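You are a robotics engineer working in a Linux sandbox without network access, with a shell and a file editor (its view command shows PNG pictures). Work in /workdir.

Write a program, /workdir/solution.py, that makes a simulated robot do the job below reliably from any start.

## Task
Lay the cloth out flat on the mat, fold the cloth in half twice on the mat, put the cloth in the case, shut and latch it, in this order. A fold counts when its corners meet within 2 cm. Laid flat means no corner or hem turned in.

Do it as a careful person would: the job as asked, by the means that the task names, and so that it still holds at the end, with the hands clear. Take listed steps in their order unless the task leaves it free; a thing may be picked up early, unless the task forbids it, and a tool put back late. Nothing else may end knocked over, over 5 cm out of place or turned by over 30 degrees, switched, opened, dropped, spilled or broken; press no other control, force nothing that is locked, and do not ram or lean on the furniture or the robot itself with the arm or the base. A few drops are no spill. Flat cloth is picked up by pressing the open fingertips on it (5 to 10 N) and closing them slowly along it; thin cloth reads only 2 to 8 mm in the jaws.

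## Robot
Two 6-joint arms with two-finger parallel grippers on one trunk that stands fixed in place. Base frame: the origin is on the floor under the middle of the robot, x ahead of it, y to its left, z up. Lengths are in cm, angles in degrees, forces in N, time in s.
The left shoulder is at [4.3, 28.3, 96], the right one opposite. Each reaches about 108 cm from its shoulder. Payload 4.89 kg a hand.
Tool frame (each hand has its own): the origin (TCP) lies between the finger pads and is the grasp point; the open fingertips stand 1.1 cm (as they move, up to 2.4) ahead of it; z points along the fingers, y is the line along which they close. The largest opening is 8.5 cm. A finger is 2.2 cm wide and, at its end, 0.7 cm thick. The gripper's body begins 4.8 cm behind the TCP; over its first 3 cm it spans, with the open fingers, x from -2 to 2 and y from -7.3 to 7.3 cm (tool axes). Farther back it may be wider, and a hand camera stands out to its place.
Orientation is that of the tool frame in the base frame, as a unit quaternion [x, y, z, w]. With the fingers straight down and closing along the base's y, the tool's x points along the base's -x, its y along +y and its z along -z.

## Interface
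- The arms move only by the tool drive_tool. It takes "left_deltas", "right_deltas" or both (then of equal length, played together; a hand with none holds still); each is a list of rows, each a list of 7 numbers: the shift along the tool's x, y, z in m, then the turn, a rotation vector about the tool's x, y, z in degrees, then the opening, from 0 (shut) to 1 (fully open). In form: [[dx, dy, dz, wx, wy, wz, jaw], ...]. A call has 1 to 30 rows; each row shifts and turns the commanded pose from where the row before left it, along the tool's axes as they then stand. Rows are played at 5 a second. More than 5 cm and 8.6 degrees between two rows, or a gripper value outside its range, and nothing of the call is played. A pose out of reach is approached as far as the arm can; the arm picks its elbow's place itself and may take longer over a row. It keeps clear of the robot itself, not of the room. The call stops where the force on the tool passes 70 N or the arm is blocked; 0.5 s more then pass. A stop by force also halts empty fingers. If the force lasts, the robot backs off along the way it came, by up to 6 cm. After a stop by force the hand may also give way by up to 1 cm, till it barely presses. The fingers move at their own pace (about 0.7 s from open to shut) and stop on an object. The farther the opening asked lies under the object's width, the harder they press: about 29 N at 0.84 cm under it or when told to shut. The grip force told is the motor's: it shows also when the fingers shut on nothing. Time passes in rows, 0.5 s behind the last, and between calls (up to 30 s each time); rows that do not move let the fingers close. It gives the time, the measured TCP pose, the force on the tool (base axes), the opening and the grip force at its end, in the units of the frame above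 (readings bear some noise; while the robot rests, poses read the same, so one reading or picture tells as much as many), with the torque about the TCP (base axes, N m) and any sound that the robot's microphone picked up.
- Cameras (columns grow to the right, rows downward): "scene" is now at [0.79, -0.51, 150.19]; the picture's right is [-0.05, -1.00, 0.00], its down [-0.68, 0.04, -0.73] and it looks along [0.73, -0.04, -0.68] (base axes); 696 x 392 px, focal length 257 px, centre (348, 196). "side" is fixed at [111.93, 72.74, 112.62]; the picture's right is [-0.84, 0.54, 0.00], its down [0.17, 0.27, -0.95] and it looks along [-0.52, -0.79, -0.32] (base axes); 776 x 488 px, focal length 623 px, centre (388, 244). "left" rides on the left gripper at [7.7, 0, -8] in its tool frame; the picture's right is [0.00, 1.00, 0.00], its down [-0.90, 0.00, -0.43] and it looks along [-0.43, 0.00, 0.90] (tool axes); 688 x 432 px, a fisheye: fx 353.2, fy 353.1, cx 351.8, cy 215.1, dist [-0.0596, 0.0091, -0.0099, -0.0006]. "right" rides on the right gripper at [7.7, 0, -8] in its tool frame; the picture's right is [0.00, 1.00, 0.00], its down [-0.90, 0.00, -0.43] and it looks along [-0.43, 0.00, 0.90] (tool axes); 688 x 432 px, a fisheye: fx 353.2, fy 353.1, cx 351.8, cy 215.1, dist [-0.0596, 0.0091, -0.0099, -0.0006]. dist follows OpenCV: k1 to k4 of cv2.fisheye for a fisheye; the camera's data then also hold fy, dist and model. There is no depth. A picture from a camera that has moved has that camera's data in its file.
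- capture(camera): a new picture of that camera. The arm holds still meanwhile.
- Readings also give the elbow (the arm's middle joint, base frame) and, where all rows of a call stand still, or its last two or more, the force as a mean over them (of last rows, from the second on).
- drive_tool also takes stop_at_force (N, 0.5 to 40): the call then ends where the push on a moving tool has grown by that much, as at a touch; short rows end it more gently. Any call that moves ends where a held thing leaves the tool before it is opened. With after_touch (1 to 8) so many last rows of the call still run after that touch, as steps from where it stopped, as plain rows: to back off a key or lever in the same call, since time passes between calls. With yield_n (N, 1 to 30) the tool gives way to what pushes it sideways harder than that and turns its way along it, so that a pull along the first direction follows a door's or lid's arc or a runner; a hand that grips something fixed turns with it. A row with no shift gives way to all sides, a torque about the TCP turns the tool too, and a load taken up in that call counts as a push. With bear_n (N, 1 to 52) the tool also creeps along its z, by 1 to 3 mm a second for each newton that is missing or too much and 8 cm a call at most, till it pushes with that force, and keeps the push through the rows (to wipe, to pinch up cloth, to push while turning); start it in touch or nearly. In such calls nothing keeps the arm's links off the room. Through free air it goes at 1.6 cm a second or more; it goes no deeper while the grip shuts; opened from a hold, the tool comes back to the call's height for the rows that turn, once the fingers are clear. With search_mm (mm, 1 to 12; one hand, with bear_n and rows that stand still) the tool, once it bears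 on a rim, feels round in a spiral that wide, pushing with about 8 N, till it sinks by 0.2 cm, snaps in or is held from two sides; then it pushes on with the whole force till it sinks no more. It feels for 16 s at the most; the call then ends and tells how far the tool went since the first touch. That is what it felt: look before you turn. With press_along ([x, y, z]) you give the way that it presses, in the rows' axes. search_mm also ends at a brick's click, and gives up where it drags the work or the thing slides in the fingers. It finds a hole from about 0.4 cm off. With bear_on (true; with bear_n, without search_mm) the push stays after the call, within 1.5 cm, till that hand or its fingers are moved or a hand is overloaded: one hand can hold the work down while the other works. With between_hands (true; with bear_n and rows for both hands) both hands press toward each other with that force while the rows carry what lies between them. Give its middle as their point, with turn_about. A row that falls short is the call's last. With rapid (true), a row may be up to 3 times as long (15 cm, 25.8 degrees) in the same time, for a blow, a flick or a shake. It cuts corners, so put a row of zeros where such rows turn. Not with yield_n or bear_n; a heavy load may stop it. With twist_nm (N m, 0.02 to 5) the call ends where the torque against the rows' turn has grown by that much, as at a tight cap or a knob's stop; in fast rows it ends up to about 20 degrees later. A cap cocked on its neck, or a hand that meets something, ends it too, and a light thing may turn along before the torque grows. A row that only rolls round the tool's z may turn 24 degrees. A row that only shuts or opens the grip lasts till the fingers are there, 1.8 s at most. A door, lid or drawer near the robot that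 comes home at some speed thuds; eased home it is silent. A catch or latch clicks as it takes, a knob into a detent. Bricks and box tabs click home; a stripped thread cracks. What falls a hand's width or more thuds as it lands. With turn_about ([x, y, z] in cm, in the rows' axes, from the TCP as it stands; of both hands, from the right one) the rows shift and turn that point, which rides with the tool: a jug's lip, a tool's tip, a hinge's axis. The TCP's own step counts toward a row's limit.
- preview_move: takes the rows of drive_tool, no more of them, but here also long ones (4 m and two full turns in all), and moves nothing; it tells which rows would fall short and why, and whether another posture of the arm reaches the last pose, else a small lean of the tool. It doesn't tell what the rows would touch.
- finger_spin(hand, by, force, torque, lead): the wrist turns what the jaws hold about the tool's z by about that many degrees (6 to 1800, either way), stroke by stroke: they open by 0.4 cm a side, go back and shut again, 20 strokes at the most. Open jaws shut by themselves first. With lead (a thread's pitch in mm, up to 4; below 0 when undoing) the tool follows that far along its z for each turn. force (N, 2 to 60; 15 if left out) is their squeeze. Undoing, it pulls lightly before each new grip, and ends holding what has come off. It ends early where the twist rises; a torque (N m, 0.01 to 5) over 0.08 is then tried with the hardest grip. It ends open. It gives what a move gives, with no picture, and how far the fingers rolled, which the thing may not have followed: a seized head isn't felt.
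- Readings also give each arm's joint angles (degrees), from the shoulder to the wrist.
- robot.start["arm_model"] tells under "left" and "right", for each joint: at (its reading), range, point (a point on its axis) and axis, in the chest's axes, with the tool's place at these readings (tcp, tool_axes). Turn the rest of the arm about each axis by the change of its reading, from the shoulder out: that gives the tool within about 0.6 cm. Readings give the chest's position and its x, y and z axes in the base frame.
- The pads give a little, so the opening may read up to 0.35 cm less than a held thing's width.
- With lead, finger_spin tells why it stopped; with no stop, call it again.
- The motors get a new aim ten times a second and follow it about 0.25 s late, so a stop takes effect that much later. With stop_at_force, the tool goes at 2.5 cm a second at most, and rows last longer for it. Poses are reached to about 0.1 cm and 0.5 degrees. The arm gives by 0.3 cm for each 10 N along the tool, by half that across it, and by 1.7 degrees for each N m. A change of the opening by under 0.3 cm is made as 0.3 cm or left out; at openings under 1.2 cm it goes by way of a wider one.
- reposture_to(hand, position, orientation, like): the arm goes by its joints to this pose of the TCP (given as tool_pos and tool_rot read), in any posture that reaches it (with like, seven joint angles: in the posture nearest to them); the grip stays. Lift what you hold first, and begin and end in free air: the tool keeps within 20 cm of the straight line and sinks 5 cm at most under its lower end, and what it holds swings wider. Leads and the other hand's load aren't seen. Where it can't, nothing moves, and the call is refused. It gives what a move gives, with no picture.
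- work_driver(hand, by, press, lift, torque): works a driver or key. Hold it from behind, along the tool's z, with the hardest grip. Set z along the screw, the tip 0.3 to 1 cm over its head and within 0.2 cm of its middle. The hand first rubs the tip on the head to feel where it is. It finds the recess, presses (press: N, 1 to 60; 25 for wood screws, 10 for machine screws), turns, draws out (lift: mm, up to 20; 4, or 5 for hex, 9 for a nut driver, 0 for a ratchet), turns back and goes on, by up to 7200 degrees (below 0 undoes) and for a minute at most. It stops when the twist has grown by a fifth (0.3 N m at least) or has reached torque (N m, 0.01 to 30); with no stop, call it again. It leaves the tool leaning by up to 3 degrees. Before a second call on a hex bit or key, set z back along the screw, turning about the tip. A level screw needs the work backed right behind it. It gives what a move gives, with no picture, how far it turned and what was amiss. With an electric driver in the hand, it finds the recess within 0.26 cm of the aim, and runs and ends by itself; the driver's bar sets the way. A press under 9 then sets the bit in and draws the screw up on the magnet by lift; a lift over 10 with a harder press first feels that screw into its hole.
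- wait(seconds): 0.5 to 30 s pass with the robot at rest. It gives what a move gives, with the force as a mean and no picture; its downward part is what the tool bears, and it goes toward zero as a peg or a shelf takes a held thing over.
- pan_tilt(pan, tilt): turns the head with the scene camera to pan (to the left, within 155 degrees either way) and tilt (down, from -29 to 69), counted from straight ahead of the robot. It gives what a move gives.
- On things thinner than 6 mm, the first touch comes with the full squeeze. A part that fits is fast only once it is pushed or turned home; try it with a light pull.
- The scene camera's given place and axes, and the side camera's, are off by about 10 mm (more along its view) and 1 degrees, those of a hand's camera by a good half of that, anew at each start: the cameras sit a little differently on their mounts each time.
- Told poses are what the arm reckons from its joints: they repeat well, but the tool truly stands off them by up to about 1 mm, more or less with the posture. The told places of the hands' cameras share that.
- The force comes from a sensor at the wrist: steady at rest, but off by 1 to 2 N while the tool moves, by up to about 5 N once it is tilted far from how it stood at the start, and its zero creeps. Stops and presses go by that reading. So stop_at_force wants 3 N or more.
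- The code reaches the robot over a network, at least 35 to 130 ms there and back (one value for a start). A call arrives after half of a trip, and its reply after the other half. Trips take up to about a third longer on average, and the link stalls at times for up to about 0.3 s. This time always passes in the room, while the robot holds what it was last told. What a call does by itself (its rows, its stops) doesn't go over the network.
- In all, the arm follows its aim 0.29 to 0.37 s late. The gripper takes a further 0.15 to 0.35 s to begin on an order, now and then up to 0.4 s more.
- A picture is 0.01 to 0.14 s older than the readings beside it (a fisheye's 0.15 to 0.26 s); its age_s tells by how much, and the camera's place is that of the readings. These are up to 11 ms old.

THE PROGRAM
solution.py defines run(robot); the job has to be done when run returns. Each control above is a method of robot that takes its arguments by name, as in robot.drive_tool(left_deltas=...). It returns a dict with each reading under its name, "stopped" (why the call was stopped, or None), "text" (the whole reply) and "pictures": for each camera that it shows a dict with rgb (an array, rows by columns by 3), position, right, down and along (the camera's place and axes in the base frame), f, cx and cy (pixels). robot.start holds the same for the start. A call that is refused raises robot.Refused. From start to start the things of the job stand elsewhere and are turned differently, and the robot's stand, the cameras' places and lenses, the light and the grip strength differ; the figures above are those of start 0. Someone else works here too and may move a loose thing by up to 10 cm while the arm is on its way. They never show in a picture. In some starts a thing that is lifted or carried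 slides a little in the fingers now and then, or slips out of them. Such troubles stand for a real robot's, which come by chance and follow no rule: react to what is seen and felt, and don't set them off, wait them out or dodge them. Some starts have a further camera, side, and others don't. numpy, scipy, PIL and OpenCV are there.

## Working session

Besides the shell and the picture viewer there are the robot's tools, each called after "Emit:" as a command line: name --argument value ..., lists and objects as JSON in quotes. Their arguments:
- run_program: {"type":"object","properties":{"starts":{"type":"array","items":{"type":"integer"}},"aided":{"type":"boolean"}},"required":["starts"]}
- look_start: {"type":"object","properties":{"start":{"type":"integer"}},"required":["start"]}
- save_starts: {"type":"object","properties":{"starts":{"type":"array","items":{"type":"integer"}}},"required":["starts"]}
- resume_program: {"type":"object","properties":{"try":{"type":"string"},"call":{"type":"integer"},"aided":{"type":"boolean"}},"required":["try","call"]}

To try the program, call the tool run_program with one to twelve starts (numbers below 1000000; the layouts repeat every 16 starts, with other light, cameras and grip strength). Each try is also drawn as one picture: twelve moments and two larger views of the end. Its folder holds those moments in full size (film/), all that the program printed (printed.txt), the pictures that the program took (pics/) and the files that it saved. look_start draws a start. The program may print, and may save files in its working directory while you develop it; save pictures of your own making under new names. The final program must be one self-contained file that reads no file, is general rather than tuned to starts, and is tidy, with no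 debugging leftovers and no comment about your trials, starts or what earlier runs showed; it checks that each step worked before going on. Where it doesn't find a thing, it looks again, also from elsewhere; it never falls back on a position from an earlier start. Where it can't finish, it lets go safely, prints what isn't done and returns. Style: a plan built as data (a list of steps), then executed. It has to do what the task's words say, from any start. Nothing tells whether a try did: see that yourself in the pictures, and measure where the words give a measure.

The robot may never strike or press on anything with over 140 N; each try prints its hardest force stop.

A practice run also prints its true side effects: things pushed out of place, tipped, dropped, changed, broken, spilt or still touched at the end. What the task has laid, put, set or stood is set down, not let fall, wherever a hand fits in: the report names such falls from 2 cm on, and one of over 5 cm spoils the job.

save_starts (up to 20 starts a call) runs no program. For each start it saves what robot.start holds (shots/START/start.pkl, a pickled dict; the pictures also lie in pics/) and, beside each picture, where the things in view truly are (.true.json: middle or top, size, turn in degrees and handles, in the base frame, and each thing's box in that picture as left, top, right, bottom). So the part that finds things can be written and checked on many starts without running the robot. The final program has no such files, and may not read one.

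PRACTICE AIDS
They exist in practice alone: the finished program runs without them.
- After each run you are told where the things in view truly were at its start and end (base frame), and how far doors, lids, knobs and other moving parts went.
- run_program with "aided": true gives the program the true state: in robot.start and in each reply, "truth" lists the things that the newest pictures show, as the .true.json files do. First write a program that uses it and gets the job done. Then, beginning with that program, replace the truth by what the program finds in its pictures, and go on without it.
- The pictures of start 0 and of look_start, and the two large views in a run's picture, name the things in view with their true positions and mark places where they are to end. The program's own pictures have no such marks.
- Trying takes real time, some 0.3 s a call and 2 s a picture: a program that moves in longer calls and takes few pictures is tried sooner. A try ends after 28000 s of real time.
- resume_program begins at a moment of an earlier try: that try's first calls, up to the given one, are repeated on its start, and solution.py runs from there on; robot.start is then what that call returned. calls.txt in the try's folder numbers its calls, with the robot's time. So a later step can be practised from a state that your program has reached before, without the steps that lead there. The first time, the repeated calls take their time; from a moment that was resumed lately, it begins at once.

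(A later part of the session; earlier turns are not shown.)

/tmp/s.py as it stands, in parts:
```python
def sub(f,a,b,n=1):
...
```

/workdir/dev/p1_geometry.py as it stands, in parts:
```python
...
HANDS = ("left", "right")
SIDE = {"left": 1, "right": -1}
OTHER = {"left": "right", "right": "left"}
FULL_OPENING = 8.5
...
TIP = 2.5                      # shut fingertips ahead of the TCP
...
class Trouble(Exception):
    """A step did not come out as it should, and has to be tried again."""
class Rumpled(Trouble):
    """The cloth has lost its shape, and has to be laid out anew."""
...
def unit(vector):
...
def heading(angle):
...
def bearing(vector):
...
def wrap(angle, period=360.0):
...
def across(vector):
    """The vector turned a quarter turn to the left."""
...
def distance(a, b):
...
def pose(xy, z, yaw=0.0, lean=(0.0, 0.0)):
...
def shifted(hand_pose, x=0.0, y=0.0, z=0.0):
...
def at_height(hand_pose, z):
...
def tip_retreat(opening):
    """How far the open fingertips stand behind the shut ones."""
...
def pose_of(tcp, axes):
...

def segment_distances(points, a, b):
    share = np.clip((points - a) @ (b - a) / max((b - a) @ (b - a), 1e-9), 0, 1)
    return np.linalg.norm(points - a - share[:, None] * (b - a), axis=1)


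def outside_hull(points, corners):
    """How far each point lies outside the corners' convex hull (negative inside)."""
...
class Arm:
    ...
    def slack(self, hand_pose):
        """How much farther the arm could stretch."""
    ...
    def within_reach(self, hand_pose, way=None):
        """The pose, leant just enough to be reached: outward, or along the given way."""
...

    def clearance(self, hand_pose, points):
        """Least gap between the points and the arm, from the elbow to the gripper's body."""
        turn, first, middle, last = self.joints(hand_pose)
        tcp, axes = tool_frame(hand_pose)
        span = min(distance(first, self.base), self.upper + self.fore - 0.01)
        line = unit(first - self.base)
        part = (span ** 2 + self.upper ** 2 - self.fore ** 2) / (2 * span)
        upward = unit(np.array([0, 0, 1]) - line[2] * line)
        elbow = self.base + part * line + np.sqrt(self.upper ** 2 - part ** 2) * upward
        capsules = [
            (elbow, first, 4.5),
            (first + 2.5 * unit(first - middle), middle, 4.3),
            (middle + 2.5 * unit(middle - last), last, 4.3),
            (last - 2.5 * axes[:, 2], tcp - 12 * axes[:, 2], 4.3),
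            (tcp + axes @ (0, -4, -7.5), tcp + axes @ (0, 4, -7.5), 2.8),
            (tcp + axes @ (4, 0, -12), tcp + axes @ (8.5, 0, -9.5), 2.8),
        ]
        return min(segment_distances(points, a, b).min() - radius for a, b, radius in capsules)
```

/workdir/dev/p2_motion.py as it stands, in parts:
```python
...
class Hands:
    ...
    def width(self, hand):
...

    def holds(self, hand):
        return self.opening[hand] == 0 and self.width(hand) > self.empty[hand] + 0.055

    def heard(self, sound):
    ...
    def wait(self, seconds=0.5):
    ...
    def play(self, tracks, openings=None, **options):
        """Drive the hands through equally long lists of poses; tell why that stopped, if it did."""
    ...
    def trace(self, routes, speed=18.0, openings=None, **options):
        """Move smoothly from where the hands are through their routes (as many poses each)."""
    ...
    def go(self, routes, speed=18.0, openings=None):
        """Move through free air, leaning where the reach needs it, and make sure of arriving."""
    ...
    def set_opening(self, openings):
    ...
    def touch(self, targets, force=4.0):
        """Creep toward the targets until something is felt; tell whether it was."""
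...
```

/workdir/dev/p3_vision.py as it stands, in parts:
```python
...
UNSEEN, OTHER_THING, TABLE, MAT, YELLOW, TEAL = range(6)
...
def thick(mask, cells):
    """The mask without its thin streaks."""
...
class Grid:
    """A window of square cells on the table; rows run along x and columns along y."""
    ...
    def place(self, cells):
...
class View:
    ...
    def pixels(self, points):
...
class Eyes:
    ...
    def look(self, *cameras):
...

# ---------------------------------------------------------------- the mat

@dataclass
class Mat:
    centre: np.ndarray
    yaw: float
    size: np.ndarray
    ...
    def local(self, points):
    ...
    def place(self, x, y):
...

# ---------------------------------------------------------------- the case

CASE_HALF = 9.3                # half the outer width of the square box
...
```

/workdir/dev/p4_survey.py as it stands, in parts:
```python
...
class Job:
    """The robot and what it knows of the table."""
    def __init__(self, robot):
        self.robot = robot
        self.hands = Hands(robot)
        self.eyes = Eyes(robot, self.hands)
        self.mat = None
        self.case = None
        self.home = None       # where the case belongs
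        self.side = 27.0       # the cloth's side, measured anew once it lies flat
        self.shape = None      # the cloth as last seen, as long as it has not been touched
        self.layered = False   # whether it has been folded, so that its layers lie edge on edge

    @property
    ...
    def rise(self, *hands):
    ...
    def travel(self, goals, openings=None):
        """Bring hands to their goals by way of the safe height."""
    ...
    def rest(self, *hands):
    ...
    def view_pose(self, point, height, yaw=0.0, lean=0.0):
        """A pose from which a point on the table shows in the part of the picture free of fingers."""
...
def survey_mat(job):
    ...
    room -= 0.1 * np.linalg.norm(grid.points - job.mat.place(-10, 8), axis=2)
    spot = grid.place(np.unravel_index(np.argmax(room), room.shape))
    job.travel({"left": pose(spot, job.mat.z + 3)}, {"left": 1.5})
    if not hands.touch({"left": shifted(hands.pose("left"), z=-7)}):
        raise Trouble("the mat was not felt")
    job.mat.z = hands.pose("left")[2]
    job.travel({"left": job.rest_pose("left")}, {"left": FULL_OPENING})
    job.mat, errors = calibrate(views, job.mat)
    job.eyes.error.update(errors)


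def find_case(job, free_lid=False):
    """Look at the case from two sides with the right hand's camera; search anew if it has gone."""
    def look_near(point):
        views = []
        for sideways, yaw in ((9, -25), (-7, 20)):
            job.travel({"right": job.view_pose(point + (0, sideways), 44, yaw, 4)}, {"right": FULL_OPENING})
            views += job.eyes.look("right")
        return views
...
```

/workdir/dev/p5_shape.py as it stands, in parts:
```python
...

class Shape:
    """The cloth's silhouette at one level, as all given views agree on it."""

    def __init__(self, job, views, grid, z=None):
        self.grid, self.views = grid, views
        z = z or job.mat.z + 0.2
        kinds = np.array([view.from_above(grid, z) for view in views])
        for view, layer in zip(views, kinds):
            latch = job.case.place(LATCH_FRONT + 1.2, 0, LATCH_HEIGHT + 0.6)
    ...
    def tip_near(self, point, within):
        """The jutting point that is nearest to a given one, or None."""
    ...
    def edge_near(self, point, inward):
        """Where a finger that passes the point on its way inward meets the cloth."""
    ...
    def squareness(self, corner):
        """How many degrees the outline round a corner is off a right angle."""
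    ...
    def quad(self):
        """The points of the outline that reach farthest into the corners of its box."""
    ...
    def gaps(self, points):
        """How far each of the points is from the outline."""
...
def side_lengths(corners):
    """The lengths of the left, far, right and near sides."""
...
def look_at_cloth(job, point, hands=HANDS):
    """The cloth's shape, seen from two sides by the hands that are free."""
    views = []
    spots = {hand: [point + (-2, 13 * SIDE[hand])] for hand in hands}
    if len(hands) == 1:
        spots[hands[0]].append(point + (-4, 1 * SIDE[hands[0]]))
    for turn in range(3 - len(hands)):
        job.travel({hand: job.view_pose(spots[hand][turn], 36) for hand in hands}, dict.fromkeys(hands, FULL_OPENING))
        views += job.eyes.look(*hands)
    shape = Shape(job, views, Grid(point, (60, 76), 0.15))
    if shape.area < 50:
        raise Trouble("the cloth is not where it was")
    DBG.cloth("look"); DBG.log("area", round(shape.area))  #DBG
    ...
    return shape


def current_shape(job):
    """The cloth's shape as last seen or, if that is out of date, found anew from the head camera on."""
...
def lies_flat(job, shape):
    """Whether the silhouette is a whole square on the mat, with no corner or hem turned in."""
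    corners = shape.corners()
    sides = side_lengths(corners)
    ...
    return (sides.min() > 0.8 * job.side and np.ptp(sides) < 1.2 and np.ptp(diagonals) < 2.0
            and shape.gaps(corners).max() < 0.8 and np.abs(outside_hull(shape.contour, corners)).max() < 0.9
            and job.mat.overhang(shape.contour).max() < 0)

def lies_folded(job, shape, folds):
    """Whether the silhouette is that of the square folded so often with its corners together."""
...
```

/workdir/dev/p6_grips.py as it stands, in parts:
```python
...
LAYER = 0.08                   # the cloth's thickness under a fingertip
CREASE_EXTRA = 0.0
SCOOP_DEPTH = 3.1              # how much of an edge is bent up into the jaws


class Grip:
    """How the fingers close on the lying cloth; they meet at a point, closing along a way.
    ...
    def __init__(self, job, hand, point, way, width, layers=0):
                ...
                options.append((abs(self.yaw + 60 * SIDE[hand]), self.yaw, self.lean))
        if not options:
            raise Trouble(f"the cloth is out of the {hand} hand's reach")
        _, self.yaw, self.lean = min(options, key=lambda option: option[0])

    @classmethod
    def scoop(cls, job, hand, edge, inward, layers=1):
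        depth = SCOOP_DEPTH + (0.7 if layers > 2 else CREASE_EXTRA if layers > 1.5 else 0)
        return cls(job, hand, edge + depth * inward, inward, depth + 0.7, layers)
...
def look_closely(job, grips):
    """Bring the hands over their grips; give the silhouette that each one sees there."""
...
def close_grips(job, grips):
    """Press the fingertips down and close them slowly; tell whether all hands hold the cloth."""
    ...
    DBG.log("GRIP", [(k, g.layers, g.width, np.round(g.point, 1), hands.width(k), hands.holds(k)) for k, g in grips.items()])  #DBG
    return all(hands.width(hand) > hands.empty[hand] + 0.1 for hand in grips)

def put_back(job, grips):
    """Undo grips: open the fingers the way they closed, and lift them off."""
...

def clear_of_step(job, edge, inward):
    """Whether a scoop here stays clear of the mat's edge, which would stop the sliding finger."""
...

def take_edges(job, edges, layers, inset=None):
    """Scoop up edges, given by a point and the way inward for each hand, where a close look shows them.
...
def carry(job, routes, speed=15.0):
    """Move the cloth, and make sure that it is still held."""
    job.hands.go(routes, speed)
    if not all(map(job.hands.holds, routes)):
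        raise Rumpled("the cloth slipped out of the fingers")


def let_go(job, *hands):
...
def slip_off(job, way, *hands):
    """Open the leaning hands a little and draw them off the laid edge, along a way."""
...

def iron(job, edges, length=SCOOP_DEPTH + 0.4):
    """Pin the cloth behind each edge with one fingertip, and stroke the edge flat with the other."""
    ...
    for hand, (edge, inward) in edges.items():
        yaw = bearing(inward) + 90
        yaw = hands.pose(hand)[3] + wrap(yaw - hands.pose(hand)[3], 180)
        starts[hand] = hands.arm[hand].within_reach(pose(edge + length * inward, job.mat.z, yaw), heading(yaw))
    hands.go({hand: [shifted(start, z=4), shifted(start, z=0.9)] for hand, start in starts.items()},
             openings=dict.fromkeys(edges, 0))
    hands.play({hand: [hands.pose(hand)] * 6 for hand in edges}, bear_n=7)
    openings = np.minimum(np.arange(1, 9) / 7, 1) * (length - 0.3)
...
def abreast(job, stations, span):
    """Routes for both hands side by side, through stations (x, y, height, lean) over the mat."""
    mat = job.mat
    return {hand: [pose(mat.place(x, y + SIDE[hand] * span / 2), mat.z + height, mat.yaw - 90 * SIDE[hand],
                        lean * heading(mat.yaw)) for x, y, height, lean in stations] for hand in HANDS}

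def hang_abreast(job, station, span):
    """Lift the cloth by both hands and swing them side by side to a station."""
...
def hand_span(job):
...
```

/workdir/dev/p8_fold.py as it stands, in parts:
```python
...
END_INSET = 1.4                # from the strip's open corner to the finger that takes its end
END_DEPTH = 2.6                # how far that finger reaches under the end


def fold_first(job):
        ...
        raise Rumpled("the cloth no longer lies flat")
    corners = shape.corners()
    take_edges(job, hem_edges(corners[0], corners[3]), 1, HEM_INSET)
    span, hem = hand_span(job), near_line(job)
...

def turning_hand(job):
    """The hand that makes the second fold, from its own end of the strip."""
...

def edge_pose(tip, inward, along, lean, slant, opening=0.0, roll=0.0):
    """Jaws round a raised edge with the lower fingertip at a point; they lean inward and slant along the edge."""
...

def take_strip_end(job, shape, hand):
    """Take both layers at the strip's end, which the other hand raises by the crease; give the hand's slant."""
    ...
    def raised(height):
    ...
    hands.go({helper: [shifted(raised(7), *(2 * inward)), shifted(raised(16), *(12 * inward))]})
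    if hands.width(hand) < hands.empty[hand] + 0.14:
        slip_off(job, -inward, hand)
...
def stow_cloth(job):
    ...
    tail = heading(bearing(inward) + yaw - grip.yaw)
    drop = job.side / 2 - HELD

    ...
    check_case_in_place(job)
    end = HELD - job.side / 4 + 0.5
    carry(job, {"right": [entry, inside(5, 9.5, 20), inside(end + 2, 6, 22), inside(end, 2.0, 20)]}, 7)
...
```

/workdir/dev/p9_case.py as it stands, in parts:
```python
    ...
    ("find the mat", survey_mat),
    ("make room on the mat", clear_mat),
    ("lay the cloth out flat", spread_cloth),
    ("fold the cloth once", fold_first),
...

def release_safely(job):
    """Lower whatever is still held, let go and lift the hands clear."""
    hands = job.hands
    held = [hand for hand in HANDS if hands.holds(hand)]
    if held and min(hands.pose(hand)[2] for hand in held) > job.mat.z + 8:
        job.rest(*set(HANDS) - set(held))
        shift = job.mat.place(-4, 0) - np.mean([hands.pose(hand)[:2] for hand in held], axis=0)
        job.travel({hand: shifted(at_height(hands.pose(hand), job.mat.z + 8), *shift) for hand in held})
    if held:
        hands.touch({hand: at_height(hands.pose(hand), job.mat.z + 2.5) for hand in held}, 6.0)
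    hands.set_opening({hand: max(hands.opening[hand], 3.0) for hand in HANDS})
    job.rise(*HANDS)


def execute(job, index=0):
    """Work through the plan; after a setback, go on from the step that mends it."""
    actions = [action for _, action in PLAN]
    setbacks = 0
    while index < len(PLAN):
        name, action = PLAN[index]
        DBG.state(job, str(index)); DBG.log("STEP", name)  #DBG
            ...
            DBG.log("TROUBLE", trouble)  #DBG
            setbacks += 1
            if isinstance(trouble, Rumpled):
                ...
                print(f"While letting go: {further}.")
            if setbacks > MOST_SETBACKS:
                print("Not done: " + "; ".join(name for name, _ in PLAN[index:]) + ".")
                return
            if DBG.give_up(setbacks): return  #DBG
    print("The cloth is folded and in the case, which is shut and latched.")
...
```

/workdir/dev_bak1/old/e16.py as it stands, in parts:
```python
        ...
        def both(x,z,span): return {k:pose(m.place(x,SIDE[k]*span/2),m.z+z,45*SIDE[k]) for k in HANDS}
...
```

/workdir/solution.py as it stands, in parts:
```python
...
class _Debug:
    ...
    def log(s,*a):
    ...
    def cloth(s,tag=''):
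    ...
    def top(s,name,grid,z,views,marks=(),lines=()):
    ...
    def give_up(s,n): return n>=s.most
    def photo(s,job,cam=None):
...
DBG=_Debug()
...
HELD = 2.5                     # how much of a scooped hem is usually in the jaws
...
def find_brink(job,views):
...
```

View /tmp/m.png

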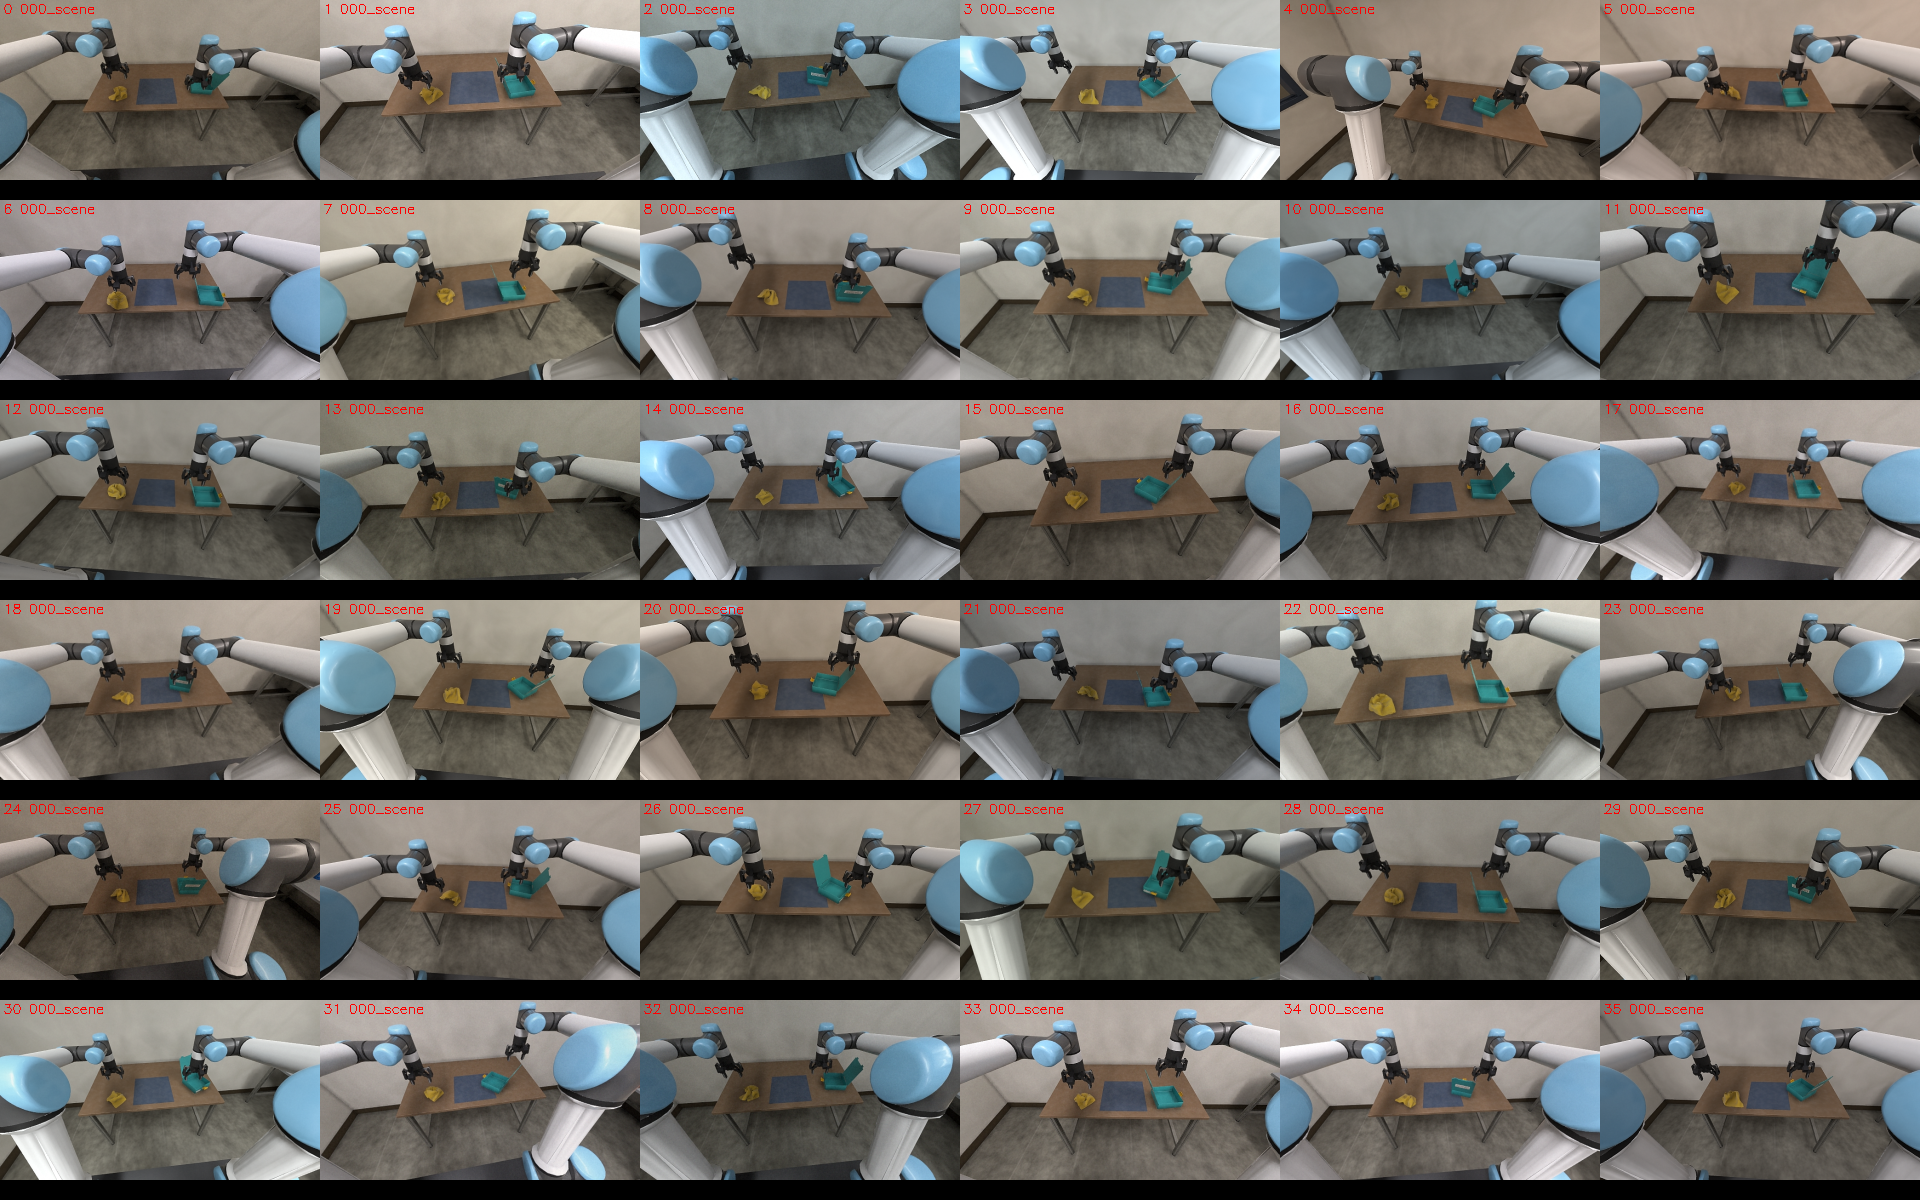

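```bash
cd /workdir/dev && cp -r /workdir/dev /workdir/dev_bak2 && cat > /tmp/e.py <<'EOF'
exec(open('/tmp/s.py').read())
import re
# ---- geometry
sub('p1_geometry.py','''    def clearance(self, hand_pose, points):''','''    def drawn_in(self, hand_pose):
        """The pose, moved toward the shoulder just enough to be reached as it is."""
        step = unit(self.base[:2] - hand_pose[:2])
        while self.slack(hand_pose) <= 2.0:
            hand_pose = shifted(hand_pose, *step)
        return hand_pose

    def clearance(self, hand_pose, points):''')
sub('p1_geometry.py','''def segment_distances(''','''def edge_pose(tip, inward, along, lean, slant=0.0, opening=0.0, roll=0.0):
    """Jaws round a free edge with the lower fingertip at a point; they lean inward and slant along the edge."""
    c, s = heading(lean)
    down, up, along = np.append(s * inward, -c), np.append(c * inward, s), np.append(along, 0)
    c, s = heading(slant)
    z, x = c * down + s * along, s * down - c * along
    c, s = heading(roll)
    up, x = c * up + s * x, c * x - s * up
    return pose_of(tip + opening / 2 * up + (tip_retreat(opening) - TIP) * z, np.column_stack([x, np.cross(z, x), z]))


def segment_distances(''')
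s=open('p8_fold.py').read(); a=s.index('def edge_pose'); b=s.index('def take_strip_end'); open('p8_fold.py','w').write(s[:a]+s[b:])
# ---- brink
sub('p3_vision.py','''# ---------------------------------------------------------------- the case
''','''def find_brink(views, mat):
    """Where the table ends toward the robot, as an x in the mat's axes."""
    xs = -mat.size[0] / 2 - np.arange(1, 20, 0.1)
    lines = np.array([[np.append(mat.place(x, y), mat.z - MAT_THICKNESS) for x in xs] for y in range(-25, 26)])
    ends = []
    for view in views:
        for kinds in cv2.remap(view.kinds, view.pixels(lines).astype(np.float32), None, cv2.INTER_NEAREST):
            end = np.argmax(kinds != TABLE)
            if end > 0 and (kinds[end:end + 20] == OTHER_THING).all():
                ends.append(xs[end])
    agreeing = np.abs(np.subtract.outer(ends, ends)) < 0.4
    DBG.log("brink", np.percentile(ends or [0], [10, 30, 50, 70, 90]), len(ends), agreeing.sum(axis=1).max(initial=0))  #DBG
    if agreeing.sum(axis=1).max(initial=0) < 25:
        raise Trouble("the table's edge does not show")
    return float(np.median(np.array(ends)[agreeing[agreeing.sum(axis=1).argmax()]]))


# ---------------------------------------------------------------- the case
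''')
sub('p3_vision.py','''# ---------------------------------------------------------------- the mat

''','''# ---------------------------------------------------------------- the mat

MAT_THICKNESS = 0.2


''')
sub('p4_survey.py','''        self.case = None
''','''        self.brink = None      # the table's near edge, as an x in the mat's axes
        self.case = None
''')
sub('p4_survey.py','''        self.layered = False   # whether it has been folded, so that its layers lie edge on edge
''','''        self.setbacks = 0
''')
sub('p4_survey.py','''    job.eyes.error.update(errors)
''','''    job.eyes.error.update(errors)


def survey_brink(job):
    """Find the table's near edge, over which a hem can be taken by its faces."""
    near = job.mat.place(-job.mat.size[0] / 2, 0)
    job.travel({hand: job.view_pose(near + (0, 13 * SIDE[hand]), 30) for hand in HANDS},
               dict.fromkeys(HANDS, FULL_OPENING))
    job.brink = find_brink(job.eyes.look(*HANDS), job.mat)
''')
sub('p5_shape.py','''        job.travel({hand: job.view_pose(spots[hand][turn], 36) for hand in hands}, dict.fromkeys(hands, FULL_OPENING))
''','''        job.travel({hand: job.hands.arm[hand].drawn_in(job.view_pose(spots[hand][turn], 36)) for hand in hands},
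                   dict.fromkeys(hands, FULL_OPENING))
''')
# ---- grips
s=open('p6_grips.py').read()
a=s.index('def clear_of_step'); b=s.index('def take_edges')
s=s[:a]+'''def pinch_at(job, hand, tip, inward, inset=3.3):
    """A pinch across a tip, turned a little if the reach needs it; None if it is out of reach."""
    grips = (Grip(job, hand, tip + inset * inward, heading(bearing(inward) + 90 + twist), 2.3 + 0.65 * inset)
             for twist in (0, 25, -25, 50, -50))
    return next((grip for grip in grips if grip.yaw is not None), None)


def take_tip(job, hand, shape, tip, thickest=np.inf):
    """Pinch up a jutting tip; try again after a miss, a slight hold or one that is too thick."""
    hands = job.hands
    inward = shape.inward(tip)
    for inset, limit in ((3.3, thickest), (3.9, thickest), (2.8, thickest), (3.5, np.inf)):
        grip = pinch_at(job, hand, tip, inward, inset)
        if grip:
            close = look_closely(job, {hand: grip})[hand]
            DBG.top("close", close.grid, job.mat.z, close.views, [tip] + close.tips(), [])  #DBG
            seen = close.tip_near(tip, 3.0)
            tip = close.edge_near(tip, inward) if seen is None else seen
            grip = pinch_at(job, hand, tip, inward, inset)
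        if not grip:
            raise Trouble(f"the cloth is out of the {hand} hand's reach")
        close_grips(job, {hand: grip})
        if FIRM_HOLD < hands.thickness(hand) < limit:
            return
        put_back(job, {hand: grip})
    raise Trouble("the fingers did not get hold of the cloth")


def draw_to_brink(job, shape, ends, inset):
    """Press on the cloth behind a hem with both hands and slide it till the hem juts out over the table's edge.

    Gives the places where the hands are to take it, as far in from its ends as asked.
    """
    hands, mat = job.hands, job.mat
    along = unit(ends[0] - ends[1])
    inward, ahead = -across(along), heading(mat.yaw)
    starts = {hand: shape.edge_near(end - SIDE[hand] * inset * along, inward) + (OVERHANG + 0.9) * inward
              for hand, end in zip(HANDS, ends)}
    if min(mat.local(start)[0] for start in starts.values()) < job.brink + 0.2:
        raise Trouble("the cloth hangs over the table's edge")
    pressing = {hand: pose(start, mat.z + 0.6, bearing(inward) - 90 * SIDE[hand]) for hand, start in starts.items()}
    job.travel({hand: shifted(step, z=4) for hand, step in pressing.items()}, dict.fromkeys(HANDS, 0))
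    hands.go(pressing, 10)
    hands.play({hand: [hands.pose(hand)] * 5 for hand in HANDS}, bear_n=7, bear_on=True)
    y, span = mat.local((starts["left"] + starts["right"]) / 2)[1], distance(*starts.values()) + 0.3
    goals = {hand: mat.place(job.brink + 0.9, y + SIDE[hand] * span / 2) for hand in HANDS}
    hands.trace({hand: [pose(goal, hands.pose(hand)[2] - MAT_THICKNESS, mat.yaw - 90 * SIDE[hand])]
                 for hand, goal in goals.items()}, 6, bear_n=7, bear_on=True)
    hands.go({hand: shifted(hands.pose(hand), z=10) for hand in HANDS})
    hands.set_opening(dict.fromkeys(HANDS, 7.0))
    places = {}
    for hand, view in zip(HANDS, job.eyes.look(*HANDS)):
        close = Shape(job, [view], Grid(goals[hand], 20, 0.1), mat.z - 0.1)
        outward, aside = SIDE[hand] * across(ahead), goals[hand] - 2 * ahead
        aside = close.edge_near(aside + inset * outward, -outward) - inset * outward
        places[hand] = close.edge_near(aside - 2 * ahead, ahead)
        DBG.top("brink", close.grid, mat.z - 0.1, [view], [places[hand], places[hand] + inset * outward])  #DBG
    DBG.cloth("at brink"); DBG.log("places", places, "overhang", [round(job.brink - mat.local(p)[0], 2) for p in places.values()])  #DBG
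    return places


def take_hem(job, shape, ends, inset=HEM_INSET):
    """Take a hem by its faces, which leaves no crease; give how much of it each hand holds."""
    hands, mat = job.hands, job.mat
    ahead = heading(mat.yaw)
    places = {hand: mat.local(place) for hand, place in draw_to_brink(job, shape, ends, inset).items()}
    held = {hand: job.brink - BRINK_GAP - x for hand, (x, _) in places.items()}
    if min(held.values()) < 1.2:
        raise Trouble("the hem did not come over the table's edge")

    def route(*stations):
        return {hand: [edge_pose(np.append(mat.place(job.brink - BRINK_GAP - back, y), mat.z + height), ahead,
                                 -SIDE[hand] * across(ahead), 65, 0, opening) for back, height, opening in stations]
                for hand, (_, y) in places.items()}

    hands.go(route((7, 2, 6), (5, -3.6, 6), (0.2, -3.6, 6)), 14, dict.fromkeys(HANDS, 6.0))
    hands.go(route((0, -0.2, 3.5)), 4, dict.fromkeys(HANDS, 3.5))
    openings = 3.5 * np.maximum(np.linspace(1, -0.4, 6), 0)
    hands.play(route(*[(0, 0.15, opening) for opening in openings[:-1]]), dict.fromkeys(HANDS, openings[1:]))
    hands.go(route((-1, 2.5, 0)), 8)
    DBG.log("FACE", [(hands.width(h), round(held[h], 2)) for h in HANDS]); DBG.cloth("face")  #DBG
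    if not all(map(hands.holds, HANDS)):
        hands.go(route((-2, 1.0, 0)), 8)
        slip_off(job, -ahead, *HANDS)
        raise Trouble("the fingers did not get hold of the hem")
    return held


'''+s[b:]
s=s.replace('''CREASE_EXTRA = 0.0
''','').replace('''(0.7 if layers > 2 else CREASE_EXTRA if layers > 1.5 else 0)''','0.7')
s=s.replace('''SCOOP_DEPTH = 3.1              # how much of an edge is bent up into the jaws
''','''SCOOP_DEPTH = 3.8              # how much of a crease is bent up into the jaws
FIRM_HOLD = 0.14               # the least that the jaws read on a pinch that will hold
HEM_INSET = 2.2                # from a corner to the middle of the finger that takes its hem
OVERHANG = 3.2                 # how far a hem is drawn over the table's edge
BRINK_GAP = 0.85               # how far the fingertips stay off that edge
''').replace('''        depth = SCOOP_DEPTH + 0.7
        return cls(job, hand, edge + depth * inward, inward, depth + 0.7, layers)''','''        grip = cls(job, hand, edge + SCOOP_DEPTH * inward, inward, SCOOP_DEPTH + 0.7, layers)
        if grip.yaw is None:
            raise Trouble(f"the cloth is out of the {hand} hand's reach")
        return grip''').replace('''        if not options:
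            raise Trouble(f"the cloth is out of the {hand} hand's reach")
        _, self.yaw, self.lean = min(options, key=lambda option: option[0])''','''        _, self.yaw, self.lean = min(options, key=lambda option: option[0], default=(None, None, None))''')
s=s.replace('def scoop(cls, job, hand, edge, inward, layers=1)','def scoop(cls, job, hand, edge, inward, layers)')
s=s.replace('''    job.hands.go(routes, speed)
    if not all(map(job.hands.holds, routes)):''','''    try:
        job.hands.go(routes, speed)
    except Trouble as trouble:
        raise Rumpled(trouble) from trouble
    if not all(map(job.hands.holds, routes)):''')
s=s.replace('def iron(job, edges, length=SCOOP_DEPTH + 0.4):','def iron(job, edges, length):')
s=s.replace('''    return {hand: [pose(mat.place(x, y + SIDE[hand] * span / 2), mat.z + height, mat.yaw - 90 * SIDE[hand],
                        lean * heading(mat.yaw)) for x, y, height, lean in stations] for hand in HANDS}''','''    ahead = heading(mat.yaw)
    return {hand: [job.hands.arm[hand].within_reach(pose(mat.place(x, y + SIDE[hand] * span / 2), mat.z + height,
                                                         mat.yaw - 90 * SIDE[hand], lean * ahead), ahead)
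                   for x, y, height, lean in stations] for hand in HANDS}''')
s=s.replace("hands.width(hand) > hands.empty[hand] + 0.1 for","hands.thickness(hand) > 0.1 for")
open('p6_grips.py','w').write(s)
sub('p2_motion.py','''    def holds(self, hand):
        return self.opening[hand] == 0 and self.width(hand) > self.empty[hand] + 0.055
''','''    def thickness(self, hand):
        return self.width(hand) - self.empty[hand]

    def holds(self, hand):
        return self.opening[hand] == 0 and self.thickness(hand) > 0.055
''')
sub('p8_fold.py','hands.width(hand) < hands.empty[hand] + 0.14','hands.thickness(hand) < FIRM_HOLD')
EOF
python3 /tmp/e.py && cat > p7_spread.py <<'EOF'
# ---------------------------------------------------------------- laying the cloth out

MARGIN = 2.0                   # from the mat's near edge to the laid cloth


def near_line(job):
    return MARGIN - job.mat.size[0] / 2


def middle_line(job):
    """The y in the mat's axes about which both hands reach well."""
    return float(np.clip(-job.mat.centre[1], -2, 8))


def trail_out(job):
    """Hang the cloth from the left hand and trail it toward the left; give its shape and far tip."""
    hands, mat = job.hands, job.mat
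    start, end = mat.place(-7, middle_line(job) - 13), mat.place(-7, middle_line(job) + 29)
    carry(job, {"left": [at_height(hands.pose("left"), mat.z + 28), pose(start, mat.z + 37, -90)]}, 18)
    hands.wait()
    carry(job, {"left": [pose(start + (0, 4), mat.z + 31, -90), pose(end - (0, 12), mat.z + 4, -90),
                         pose(end, mat.z + 1.5, -90)]}, 13)
    shape = look_at_cloth(job, end - (0, 27), ["right"])
    return shape, shape.contour[np.argmax(np.linalg.norm(shape.contour - end, axis=1))]


def lay_away(job, longest, drop):
    """Hang the cloth taut between both hands and trail it onto the table, away from the robot."""
    hands = job.hands
    start, y = near_line(job) - 4.5, middle_line(job)
    hang_abreast(job, (start, y, drop + 2, 0), min(hand_span(job), longest - 4))
    pull = np.append(across(heading(job.mat.yaw)), np.zeros(4)) * (longest - hand_span(job)) / 2
    hands.touch({hand: hands.pose(hand) + SIDE[hand] * pull for hand in HANDS}, 3.0)
    DBG.log("STRETCHED", round(hand_span(job), 1), hands.width("left"), hands.width("right")); DBG.photo(job)  #DBG
    end = near_line(job) + drop
    carry(job, abreast(job, [(start + 3, y, drop - 4, 0), (end - 7, y, 4, 0), (end, y, 1.5, 0)], hand_span(job) - 0.5), 10)


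def lay_toward(job, held):
    """Hang the cloth by the hem that is held and trail it onto the mat, toward the robot."""
    span, hem, side = hand_span(job), near_line(job), job.side
    hang_abreast(job, (hem + side + 6, 0, side + 0.5, 20), span)
    job.hands.wait()
    DBG.photo(job)  #DBG
    carry(job, abreast(job, [(hem + side + 1, 0, side - 6, 25), (hem + 10, 0, 4.5, 42),
                             (hem + np.mean(list(held.values())), 0, 1.3, 48)], span), 9)
    slip_off(job, -heading(job.mat.yaw), *HANDS)


def first_tip(job, shape):
    """A tip that the left hand can pinch; after a setback, another one."""
    tips = [tip for tip in shape.tips() if pinch_at(job, "left", tip, shape.inward(tip))]
    if tips:
        return tips[job.setbacks % min(len(tips), 3)]
    return shape.contour[np.argmin(np.linalg.norm(shape.contour - job.hands.arm["left"].base[:2], axis=1))]


def open_up(job, shape):
    """From a heap to a cloth that lies open, with a free hem toward the robot.

    Trailed from any point, the cloth's far tip is a corner; trailed from that, the opposite one.
    Held at these two and trailed again, it is a triangle whose apex is a neighbour of both.
    """
    hands = job.hands
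    tip = first_tip(job, shape)
    for enough in (1.18, 1.18, 1.12, 1.0):
        job.rest("right")
        take_tip(job, "left", shape, tip)
        shape, tip = trail_out(job)
        DBG.log("LENGTH", round(distance(tip, hands.pose("left")[:2]), 1))  #DBG
        if distance(tip, hands.pose("left")[:2]) > enough * job.side:
            break
        let_go(job, "left")
    else:
        raise Trouble("no corner of the cloth came free")
    take_tip(job, "right", shape, tip)
    lay_away(job, min(hand_span(job) + 4, 1.3 * job.side), 0.82 * job.side)
    let_go(job, "left")
    held = hands.pose("right")[:2]
    shape = look_at_cloth(job, held + (-10, 17), ["left"])
    apex = shape.contour[np.argmin(shape.contour[:, 0])]
    if shape.area < 0.75 * job.side ** 2 and distance(apex, held) > 0.75 * job.side:
        take_tip(job, "left", shape, apex, thickest=0.275)
        lay_away(job, job.side - 2, job.side - 2)
        let_go(job, "left")
    let_go(job, "right")


def near_hem(job, shape):
    """The left and right ends of a long, straight stretch of outline that faces the robot, or None."""
    left, right = shape.corners()[[0, 3]]
    along, offsets = unit(left - right), shape.contour - right
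    ways = offsets[np.abs(offsets @ across(along)) < 1.8] @ along
    if not len(ways) or not 0.75 * job.side < np.ptp(ways) < job.side + 3:
        return None
    ends = right + np.outer([ways.max(), ways.min()], along)
    DBG.log("hem?", ends.ravel(), round(distance(*ends), 1), "bulge", round(shape.gaps(np.linspace(*ends, 20)).max(), 1), "sq", [round(shape.squareness(e)) for e in shape.quad()[[0, 3]]])  #DBG
    return ends if shape.gaps(np.linspace(*ends, 20)).max() < 2.5 else None


def blunt_corners(job, shape):
    """Corners of an open cloth that are turned in a little: each one's place, way inward and depth."""
    corners = shape.corners()
    sides = side_lengths(corners)
    whole = np.abs(sides - job.side) < 1.8
    square = whole[3] and np.abs(outside_hull(shape.contour, corners)).mean() < 0.5
    return [(corner, unit(corners[index - 2] - corner), gap)
            for index, (corner, gap) in enumerate(zip(corners, shape.gaps(corners)))
            if BLUNT < gap < 3 and square and (whole.all() or index in (0, 3))]


def spread_cloth(job):
    """Lay the cloth out flat on the mat."""
    shape = current_shape(job)
    done = []
    while not lies_flat(job, shape):
        if len(done) > 14:
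            raise Trouble("the cloth would not lie flat")
        layings = [deed for deed in done if deed != "ironed"]
        openness = shape.area / job.side ** 2
        hem = near_hem(job, shape) if openness > (0.56 if "opened" in layings[-2:] or not done else 0.75) else None
        blunt = blunt_corners(job, shape) if hem is not None and done[-1:] != ["ironed"] else []
        DBG.log("CHOOSE", done, round(openness, 2), hem is not None, len(blunt))  #DBG
        if hem is None:
            open_up(job, shape)
            done.append("opened")
        elif blunt:
            for corner, inward, gap in blunt:
                hand = "left" if inward[1] < 0 else "right"
                job.rest(OTHER[hand])
                iron(job, {hand: (corner, inward)}, min(2 * gap + 2.5, 7))
            done.append("ironed")
        elif distance(*hem) > job.side - 2 and layings[-1:] != ["toward"]:
            lay_toward(job, take_hem(job, shape, hem))
            done.append("toward")
        else:
            take_hem(job, shape, hem, min(4.0, (distance(*hem) - 16) / 2))
            lay_away(job, job.side - 2, job.side - 2)
            let_go(job, *HANDS)
            done.append("away")
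        shape = look_at_cloth(job, job.mat.place(-3, middle_line(job) / 2))
    job.side, job.shape = side_lengths(shape.corners()).mean(), shape


EOF
cat > /tmp/e.py <<'EOF'
exec(open('/tmp/s.py').read())
sub('p5_shape.py','shape.gaps(corners).max() < 0.8 and','shape.gaps(corners).max() < BLUNT and')
sub('p5_shape.py','''class Shape:''','''BLUNT = 0.9                    # a corner that falls so far short of its sides' crossing is turned in


class Shape:''')
sub('p6_grips.py','''    hands.go({hand: [shifted(start, z=4), shifted(start, z=0.9)] for hand, start in starts.items()},
             openings=dict.fromkeys(edges, 0))
''','''    job.travel({hand: shifted(start, z=4) for hand, start in starts.items()}, dict.fromkeys(edges, 0))
    hands.go({hand: shifted(start, z=0.7) for hand, start in starts.items()}, 10)
''')
sub('p6_grips.py','''        yaw = bearing(inward) + 90
        yaw = hands.pose(hand)[3] + wrap(yaw - hands.pose(hand)[3], 180)
''','''        yaw = wrap(bearing(inward) + 90 + 30 * SIDE[hand], 180) - 30 * SIDE[hand]
''')
s=open('p8_fold.py').read()
a=s.index("    corners = shape.corners()\n    take_edges"); b=s.index("def turning_hand")
s=s[:a]+'''    held = take_hem(job, shape, shape.corners()[[0, 3]])
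    span, hem = hand_span(job), near_line(job)
    far = hem + job.side - 1.5
    hang_abreast(job, (hem + 3, 0, job.side + 1, 0), span)
    carry(job, abreast(job, [(hem - 4, 0, job.side + 0.5, -15)], span), 10)
    DBG.photo(job); DBG.cloth("hanging"); DBG.log("hand z", hands.pose("left")[2])  #DBG
    carry(job, abreast(job, [(hem - 3, 0, job.side - 1.5, -20), (hem + 9, 0, job.side - 6, -20), (far - 5, 0, 8, 0),
                             (far, 0, 5, 0)], span), 10)
    carry(job, abreast(job, [(hem + 19, 0, 8.5, 0), (hem + 13, 0, 9.5, 8)], span), 9)

    views = job.eyes.look(*HANDS)
    lower = Shape(job, views, Grid(mat.place(hem, 0), (14, 44), 0.1))
    ends = lower.quad()[[0, 3]]
    DBG.cloth("half laid"); DBG.log("ends", ends.ravel()); DBG.top("hemboth", lower.grid, mat.z + 0.2, views, ends)  #DBG
    if abs(distance(*ends) - job.side) > 2.2:
        raise Rumpled("the free hem does not lie straight")
    along, middle = unit(ends[0] - ends[1]), ends.mean(axis=0)
    inward = -across(along)
    edges = {hand: middle + SIDE[hand] * span / 2 * along for hand in HANDS}
    dragged = job.side - 1.2 - (far - mat.local(ends)[:, 0])     #DBG
    carry(job, {hand: [pose(edges[hand] + (held[hand] + back) * inward, mat.z + height,
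                            bearing(inward) - 90 * SIDE[hand], lean * inward)
                       for back, height, lean in ((5, 6.5, 38), (1.3, 3.5, 48), (0.1, 1.5, 50))] for hand in HANDS}, 7)
    slip_off(job, -inward, *HANDS)
    DBG.photo(job); DBG.cloth("laid"); DBG.log("held", held, dragged)  #DBG
    job.shape = look_at_cloth(job, middle + job.side / 4 * inward)
    if not lies_folded(job, job.shape, 1):
        raise Rumpled("the first fold is not true")


'''+s[b:]
s=s.replace("drop = job.side / 2 - HELD","drop = job.side / 2 - STOW_HELD").replace("end = HELD - job","end = STOW_HELD - job")
s=s.replace('''END_DEPTH = 2.6                # how far that finger reaches under the end
''','''END_DEPTH = 2.6                # how far that finger reaches under the end
STOW_HELD = 2.5                # how much of the folded cloth a scoop takes into the jaws
''')
open('p8_fold.py','w').write(s)
sub('p9_case.py','''    ("make room on the mat", clear_mat),
''','''    ("find the table's edge", survey_brink),
    ("make room on the mat", clear_mat),
''')
s=open('p9_case.py').read()
a=s.index("def release_safely"); b=s.index("def execute")
s=s[:a]+'''def release_safely(job):
    """Bring the free hands clear, lay whatever is still held on the mat, and let go."""
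    hands = job.hands
    held = [hand for hand in HANDS if hands.holds(hand)]
    for hand in sorted(set(HANDS) - set(held), key=lambda hand: -hands.pose(hand)[2]):
        job.rest(hand)
    if not held:
        return
    now = {hand: hands.pose(hand) for hand in held}
    if min(step[2] for step in now.values()) > job.mat.z + 8:
        shift = job.mat.place(-4, middle_line(job)) - np.mean([step[:2] for step in now.values()], axis=0)
        hands.trace({hand: [job.raised(step), *(
            hands.arm[hand].within_reach(pose(step[:2] + shift + (ahead, 0), job.mat.z + height, step[3]))
            for ahead, height in ((-2, 33), (8, 6)))] for hand, step in now.items()})
    hands.touch({hand: at_height(hands.pose(hand), job.mat.z + 2.0) for hand in held}, 6.0)
    hands.set_opening(dict.fromkeys(held, 3.0))
    job.rise(*held)


'''+s[b:]
s=s.replace("    setbacks = 0\n","").replace("            setbacks += 1","            job.setbacks += 1").replace("if setbacks > MOST","if job.setbacks > MOST").replace("give_up(setbacks)","give_up(job.setbacks)")
open('p9_case.py','w').write(s)
EOF
python3 /tmp/e.py && cat > e45.py <<'EOF'


def run(robot):
    DBG.limit=700; DBG.stop_at=6
    try: execute(Job(DBG.wrap(robot)))
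    except TimeUp: print('time up')
EOF
python3 build.py e45.py && python3 -m pyflakes ../solution.py; grep -n "layered\|HELD\b\|clear_of_step" p*.py
```

```text
p8_fold.py:5:STOW_HELD = 2.5                # how much of the folded cloth a scoop takes into the jaws
p8_fold.py:141:    drop = job.side / 2 - STOW_HELD
p8_fold.py:152:    end = STOW_HELD - job.side / 4 + 0.5
python3.13: No module named pyflakes
```

```bash
cd /workdir/dev && cat > lint.py <<'EOF'
import ast,sys,builtins,symtable,re
src=open('/workdir/solution.py').read()
top=symtable.symtable(src,'s','exec'); defined={s.get_name() for s in top.get_symbols() if s.is_assigned() or s.is_imported() or s.is_namespace()}
used=set()
def walk(t):
    for s in t.get_symbols():
        if s.is_referenced() and (s.is_global() or t is top):
            used.add(s.get_name())
            if s.get_name() not in defined and not hasattr(builtins,s.get_name()): print('UNDEFINED',s.get_name(),'in',t.get_name())
        if t.get_type()=='function' and s.is_local() and not s.is_referenced() and not s.get_name().startswith(('_','.')) and not any(s.get_name() in [x.get_name() for x in c.get_symbols()] for c in t.get_children()): print('unused local',s.get_name(),'in',t.get_name())
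    for c in t.get_children(): walk(c)
walk(top); print('unused globals',defined-used-{'run'})
tree=ast.parse(src)
for c in tree.body:
    if isinstance(c,ast.ClassDef) and c.name!='_Debug':
        for f in c.body:
            if isinstance(f,ast.FunctionDef) and not f.name.startswith('__') and not re.search(r'\.'+f.name+r'\b',src): print('unused method',c.name,f.name)
print('long lines',[i+1 for i,l in enumerate(src.splitlines()) if len(l)>120 and 'DBG' not in l][:20] if 'DBG' not in src else '')
EOF
python3 lint.py; sed -n '/^def put_back/,/^def pinch_at/p' p6_grips.py; cat off.py | head -40
```

```text
unused local turn in clearance
unused local w in __getattr__
unused local K in gaps
UNDEFINED s in top
UNDEFINED name in top
UNDEFINED grid in top
UNDEFINED z in top
UNDEFINED views in top
UNDEFINED marks in top
UNDEFINED lines in top
UNDEFINED ims in top
UNDEFINED v in top
UNDEFINED im in top
UNDEFINED px in top
UNDEFINED l in top
UNDEFINED t in top
UNDEFINED p in top
unused local first in play
unused local moments in trace
unused local y in find_brink
unused local self in box_corners
unused local self in lid_surface
unused local points in case_misfit
unused local z in rise
unused local near in survey_brink
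unused local lids in find_case
unused local within in tip_near
unused local size in box
unused local box in quad
unused local self in gaps
unused local turn in look_at_cloth
unused local views in look_closely
unused local sunk in close_grips
unused local sway in close_grips
unused local shape in draw_to_brink
unused local inward in draw_to_brink
unused local y in draw_to_brink
unused local span in draw_to_brink
unused local stations in route
unused local y in route
unused local way in slip_off
unused local stations in abreast
unused local span in abreast
unused local ahead in abreast
unused local pull in lay_away
unused local square in blunt_corners
unused local edges in fold_first
unused local slant in fold_second
unused local wall in carrying_route
unused local front in carrying_route
unused local flip in carrying_route
unused globals {'LATCH_OPEN', 'pick'}
long lines 
def put_back(job, grips):
    """Undo grips: open the fingers the way they closed, and lift them off."""
    shares = np.linspace(0, 1, 7)
    for hand, grip in grips.items():
        job.hands.go({hand: shifted(grip.stance(0), z=0.4)}, 8)
        press = {} if grip.layers else {"bear_n": 8}
        job.hands.play({hand: [shifted(grip.stance(share * grip.width), z=0.3) for share in shares]},
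                       {hand: shares * grip.width}, **press)
        job.hands.go({hand: shifted(job.hands.pose(hand), z=5)})


def pinch_at(job, hand, tip, inward, inset=3.3):
import sys; sys.path.insert(0,'/workdir/dev')
from lib import *
import glob,json
from types import SimpleNamespace
pal=np.array([[0,0,0],[90,90,90],[60,100,160],[200,80,30],[0,230,255],[150,160,0]],np.uint8)
def offjob(path):
    st=pickle.load(open(path,'rb')); j=SimpleNamespace(**st['d']); j.st=st
    for k,c in(('mat',Mat),('case',Case),('home',Case)):
        if st['d'].get(k) is not None: setattr(j,k,c(**st['d'][k]))
    return j
def offview(job,f):
    cam=f.split('_')[-1][:-4]; p=json.load(open(f[:-4]+'.json')); p['rgb']=cv2.imread(f)[:,:,::-1]
    A=np.column_stack([p[k] for k in('right','down','along')]); B=np.array([[0,1,0],[-.903,0,-.43],[-.43,0,.903]]).T
    v=View(cam,p,A@B.T if cam in HANDS else None); v.mount(job.st['error'][cam]); v.kinds=classify(p['rgb'],job.st['cast'][cam]); return v
```

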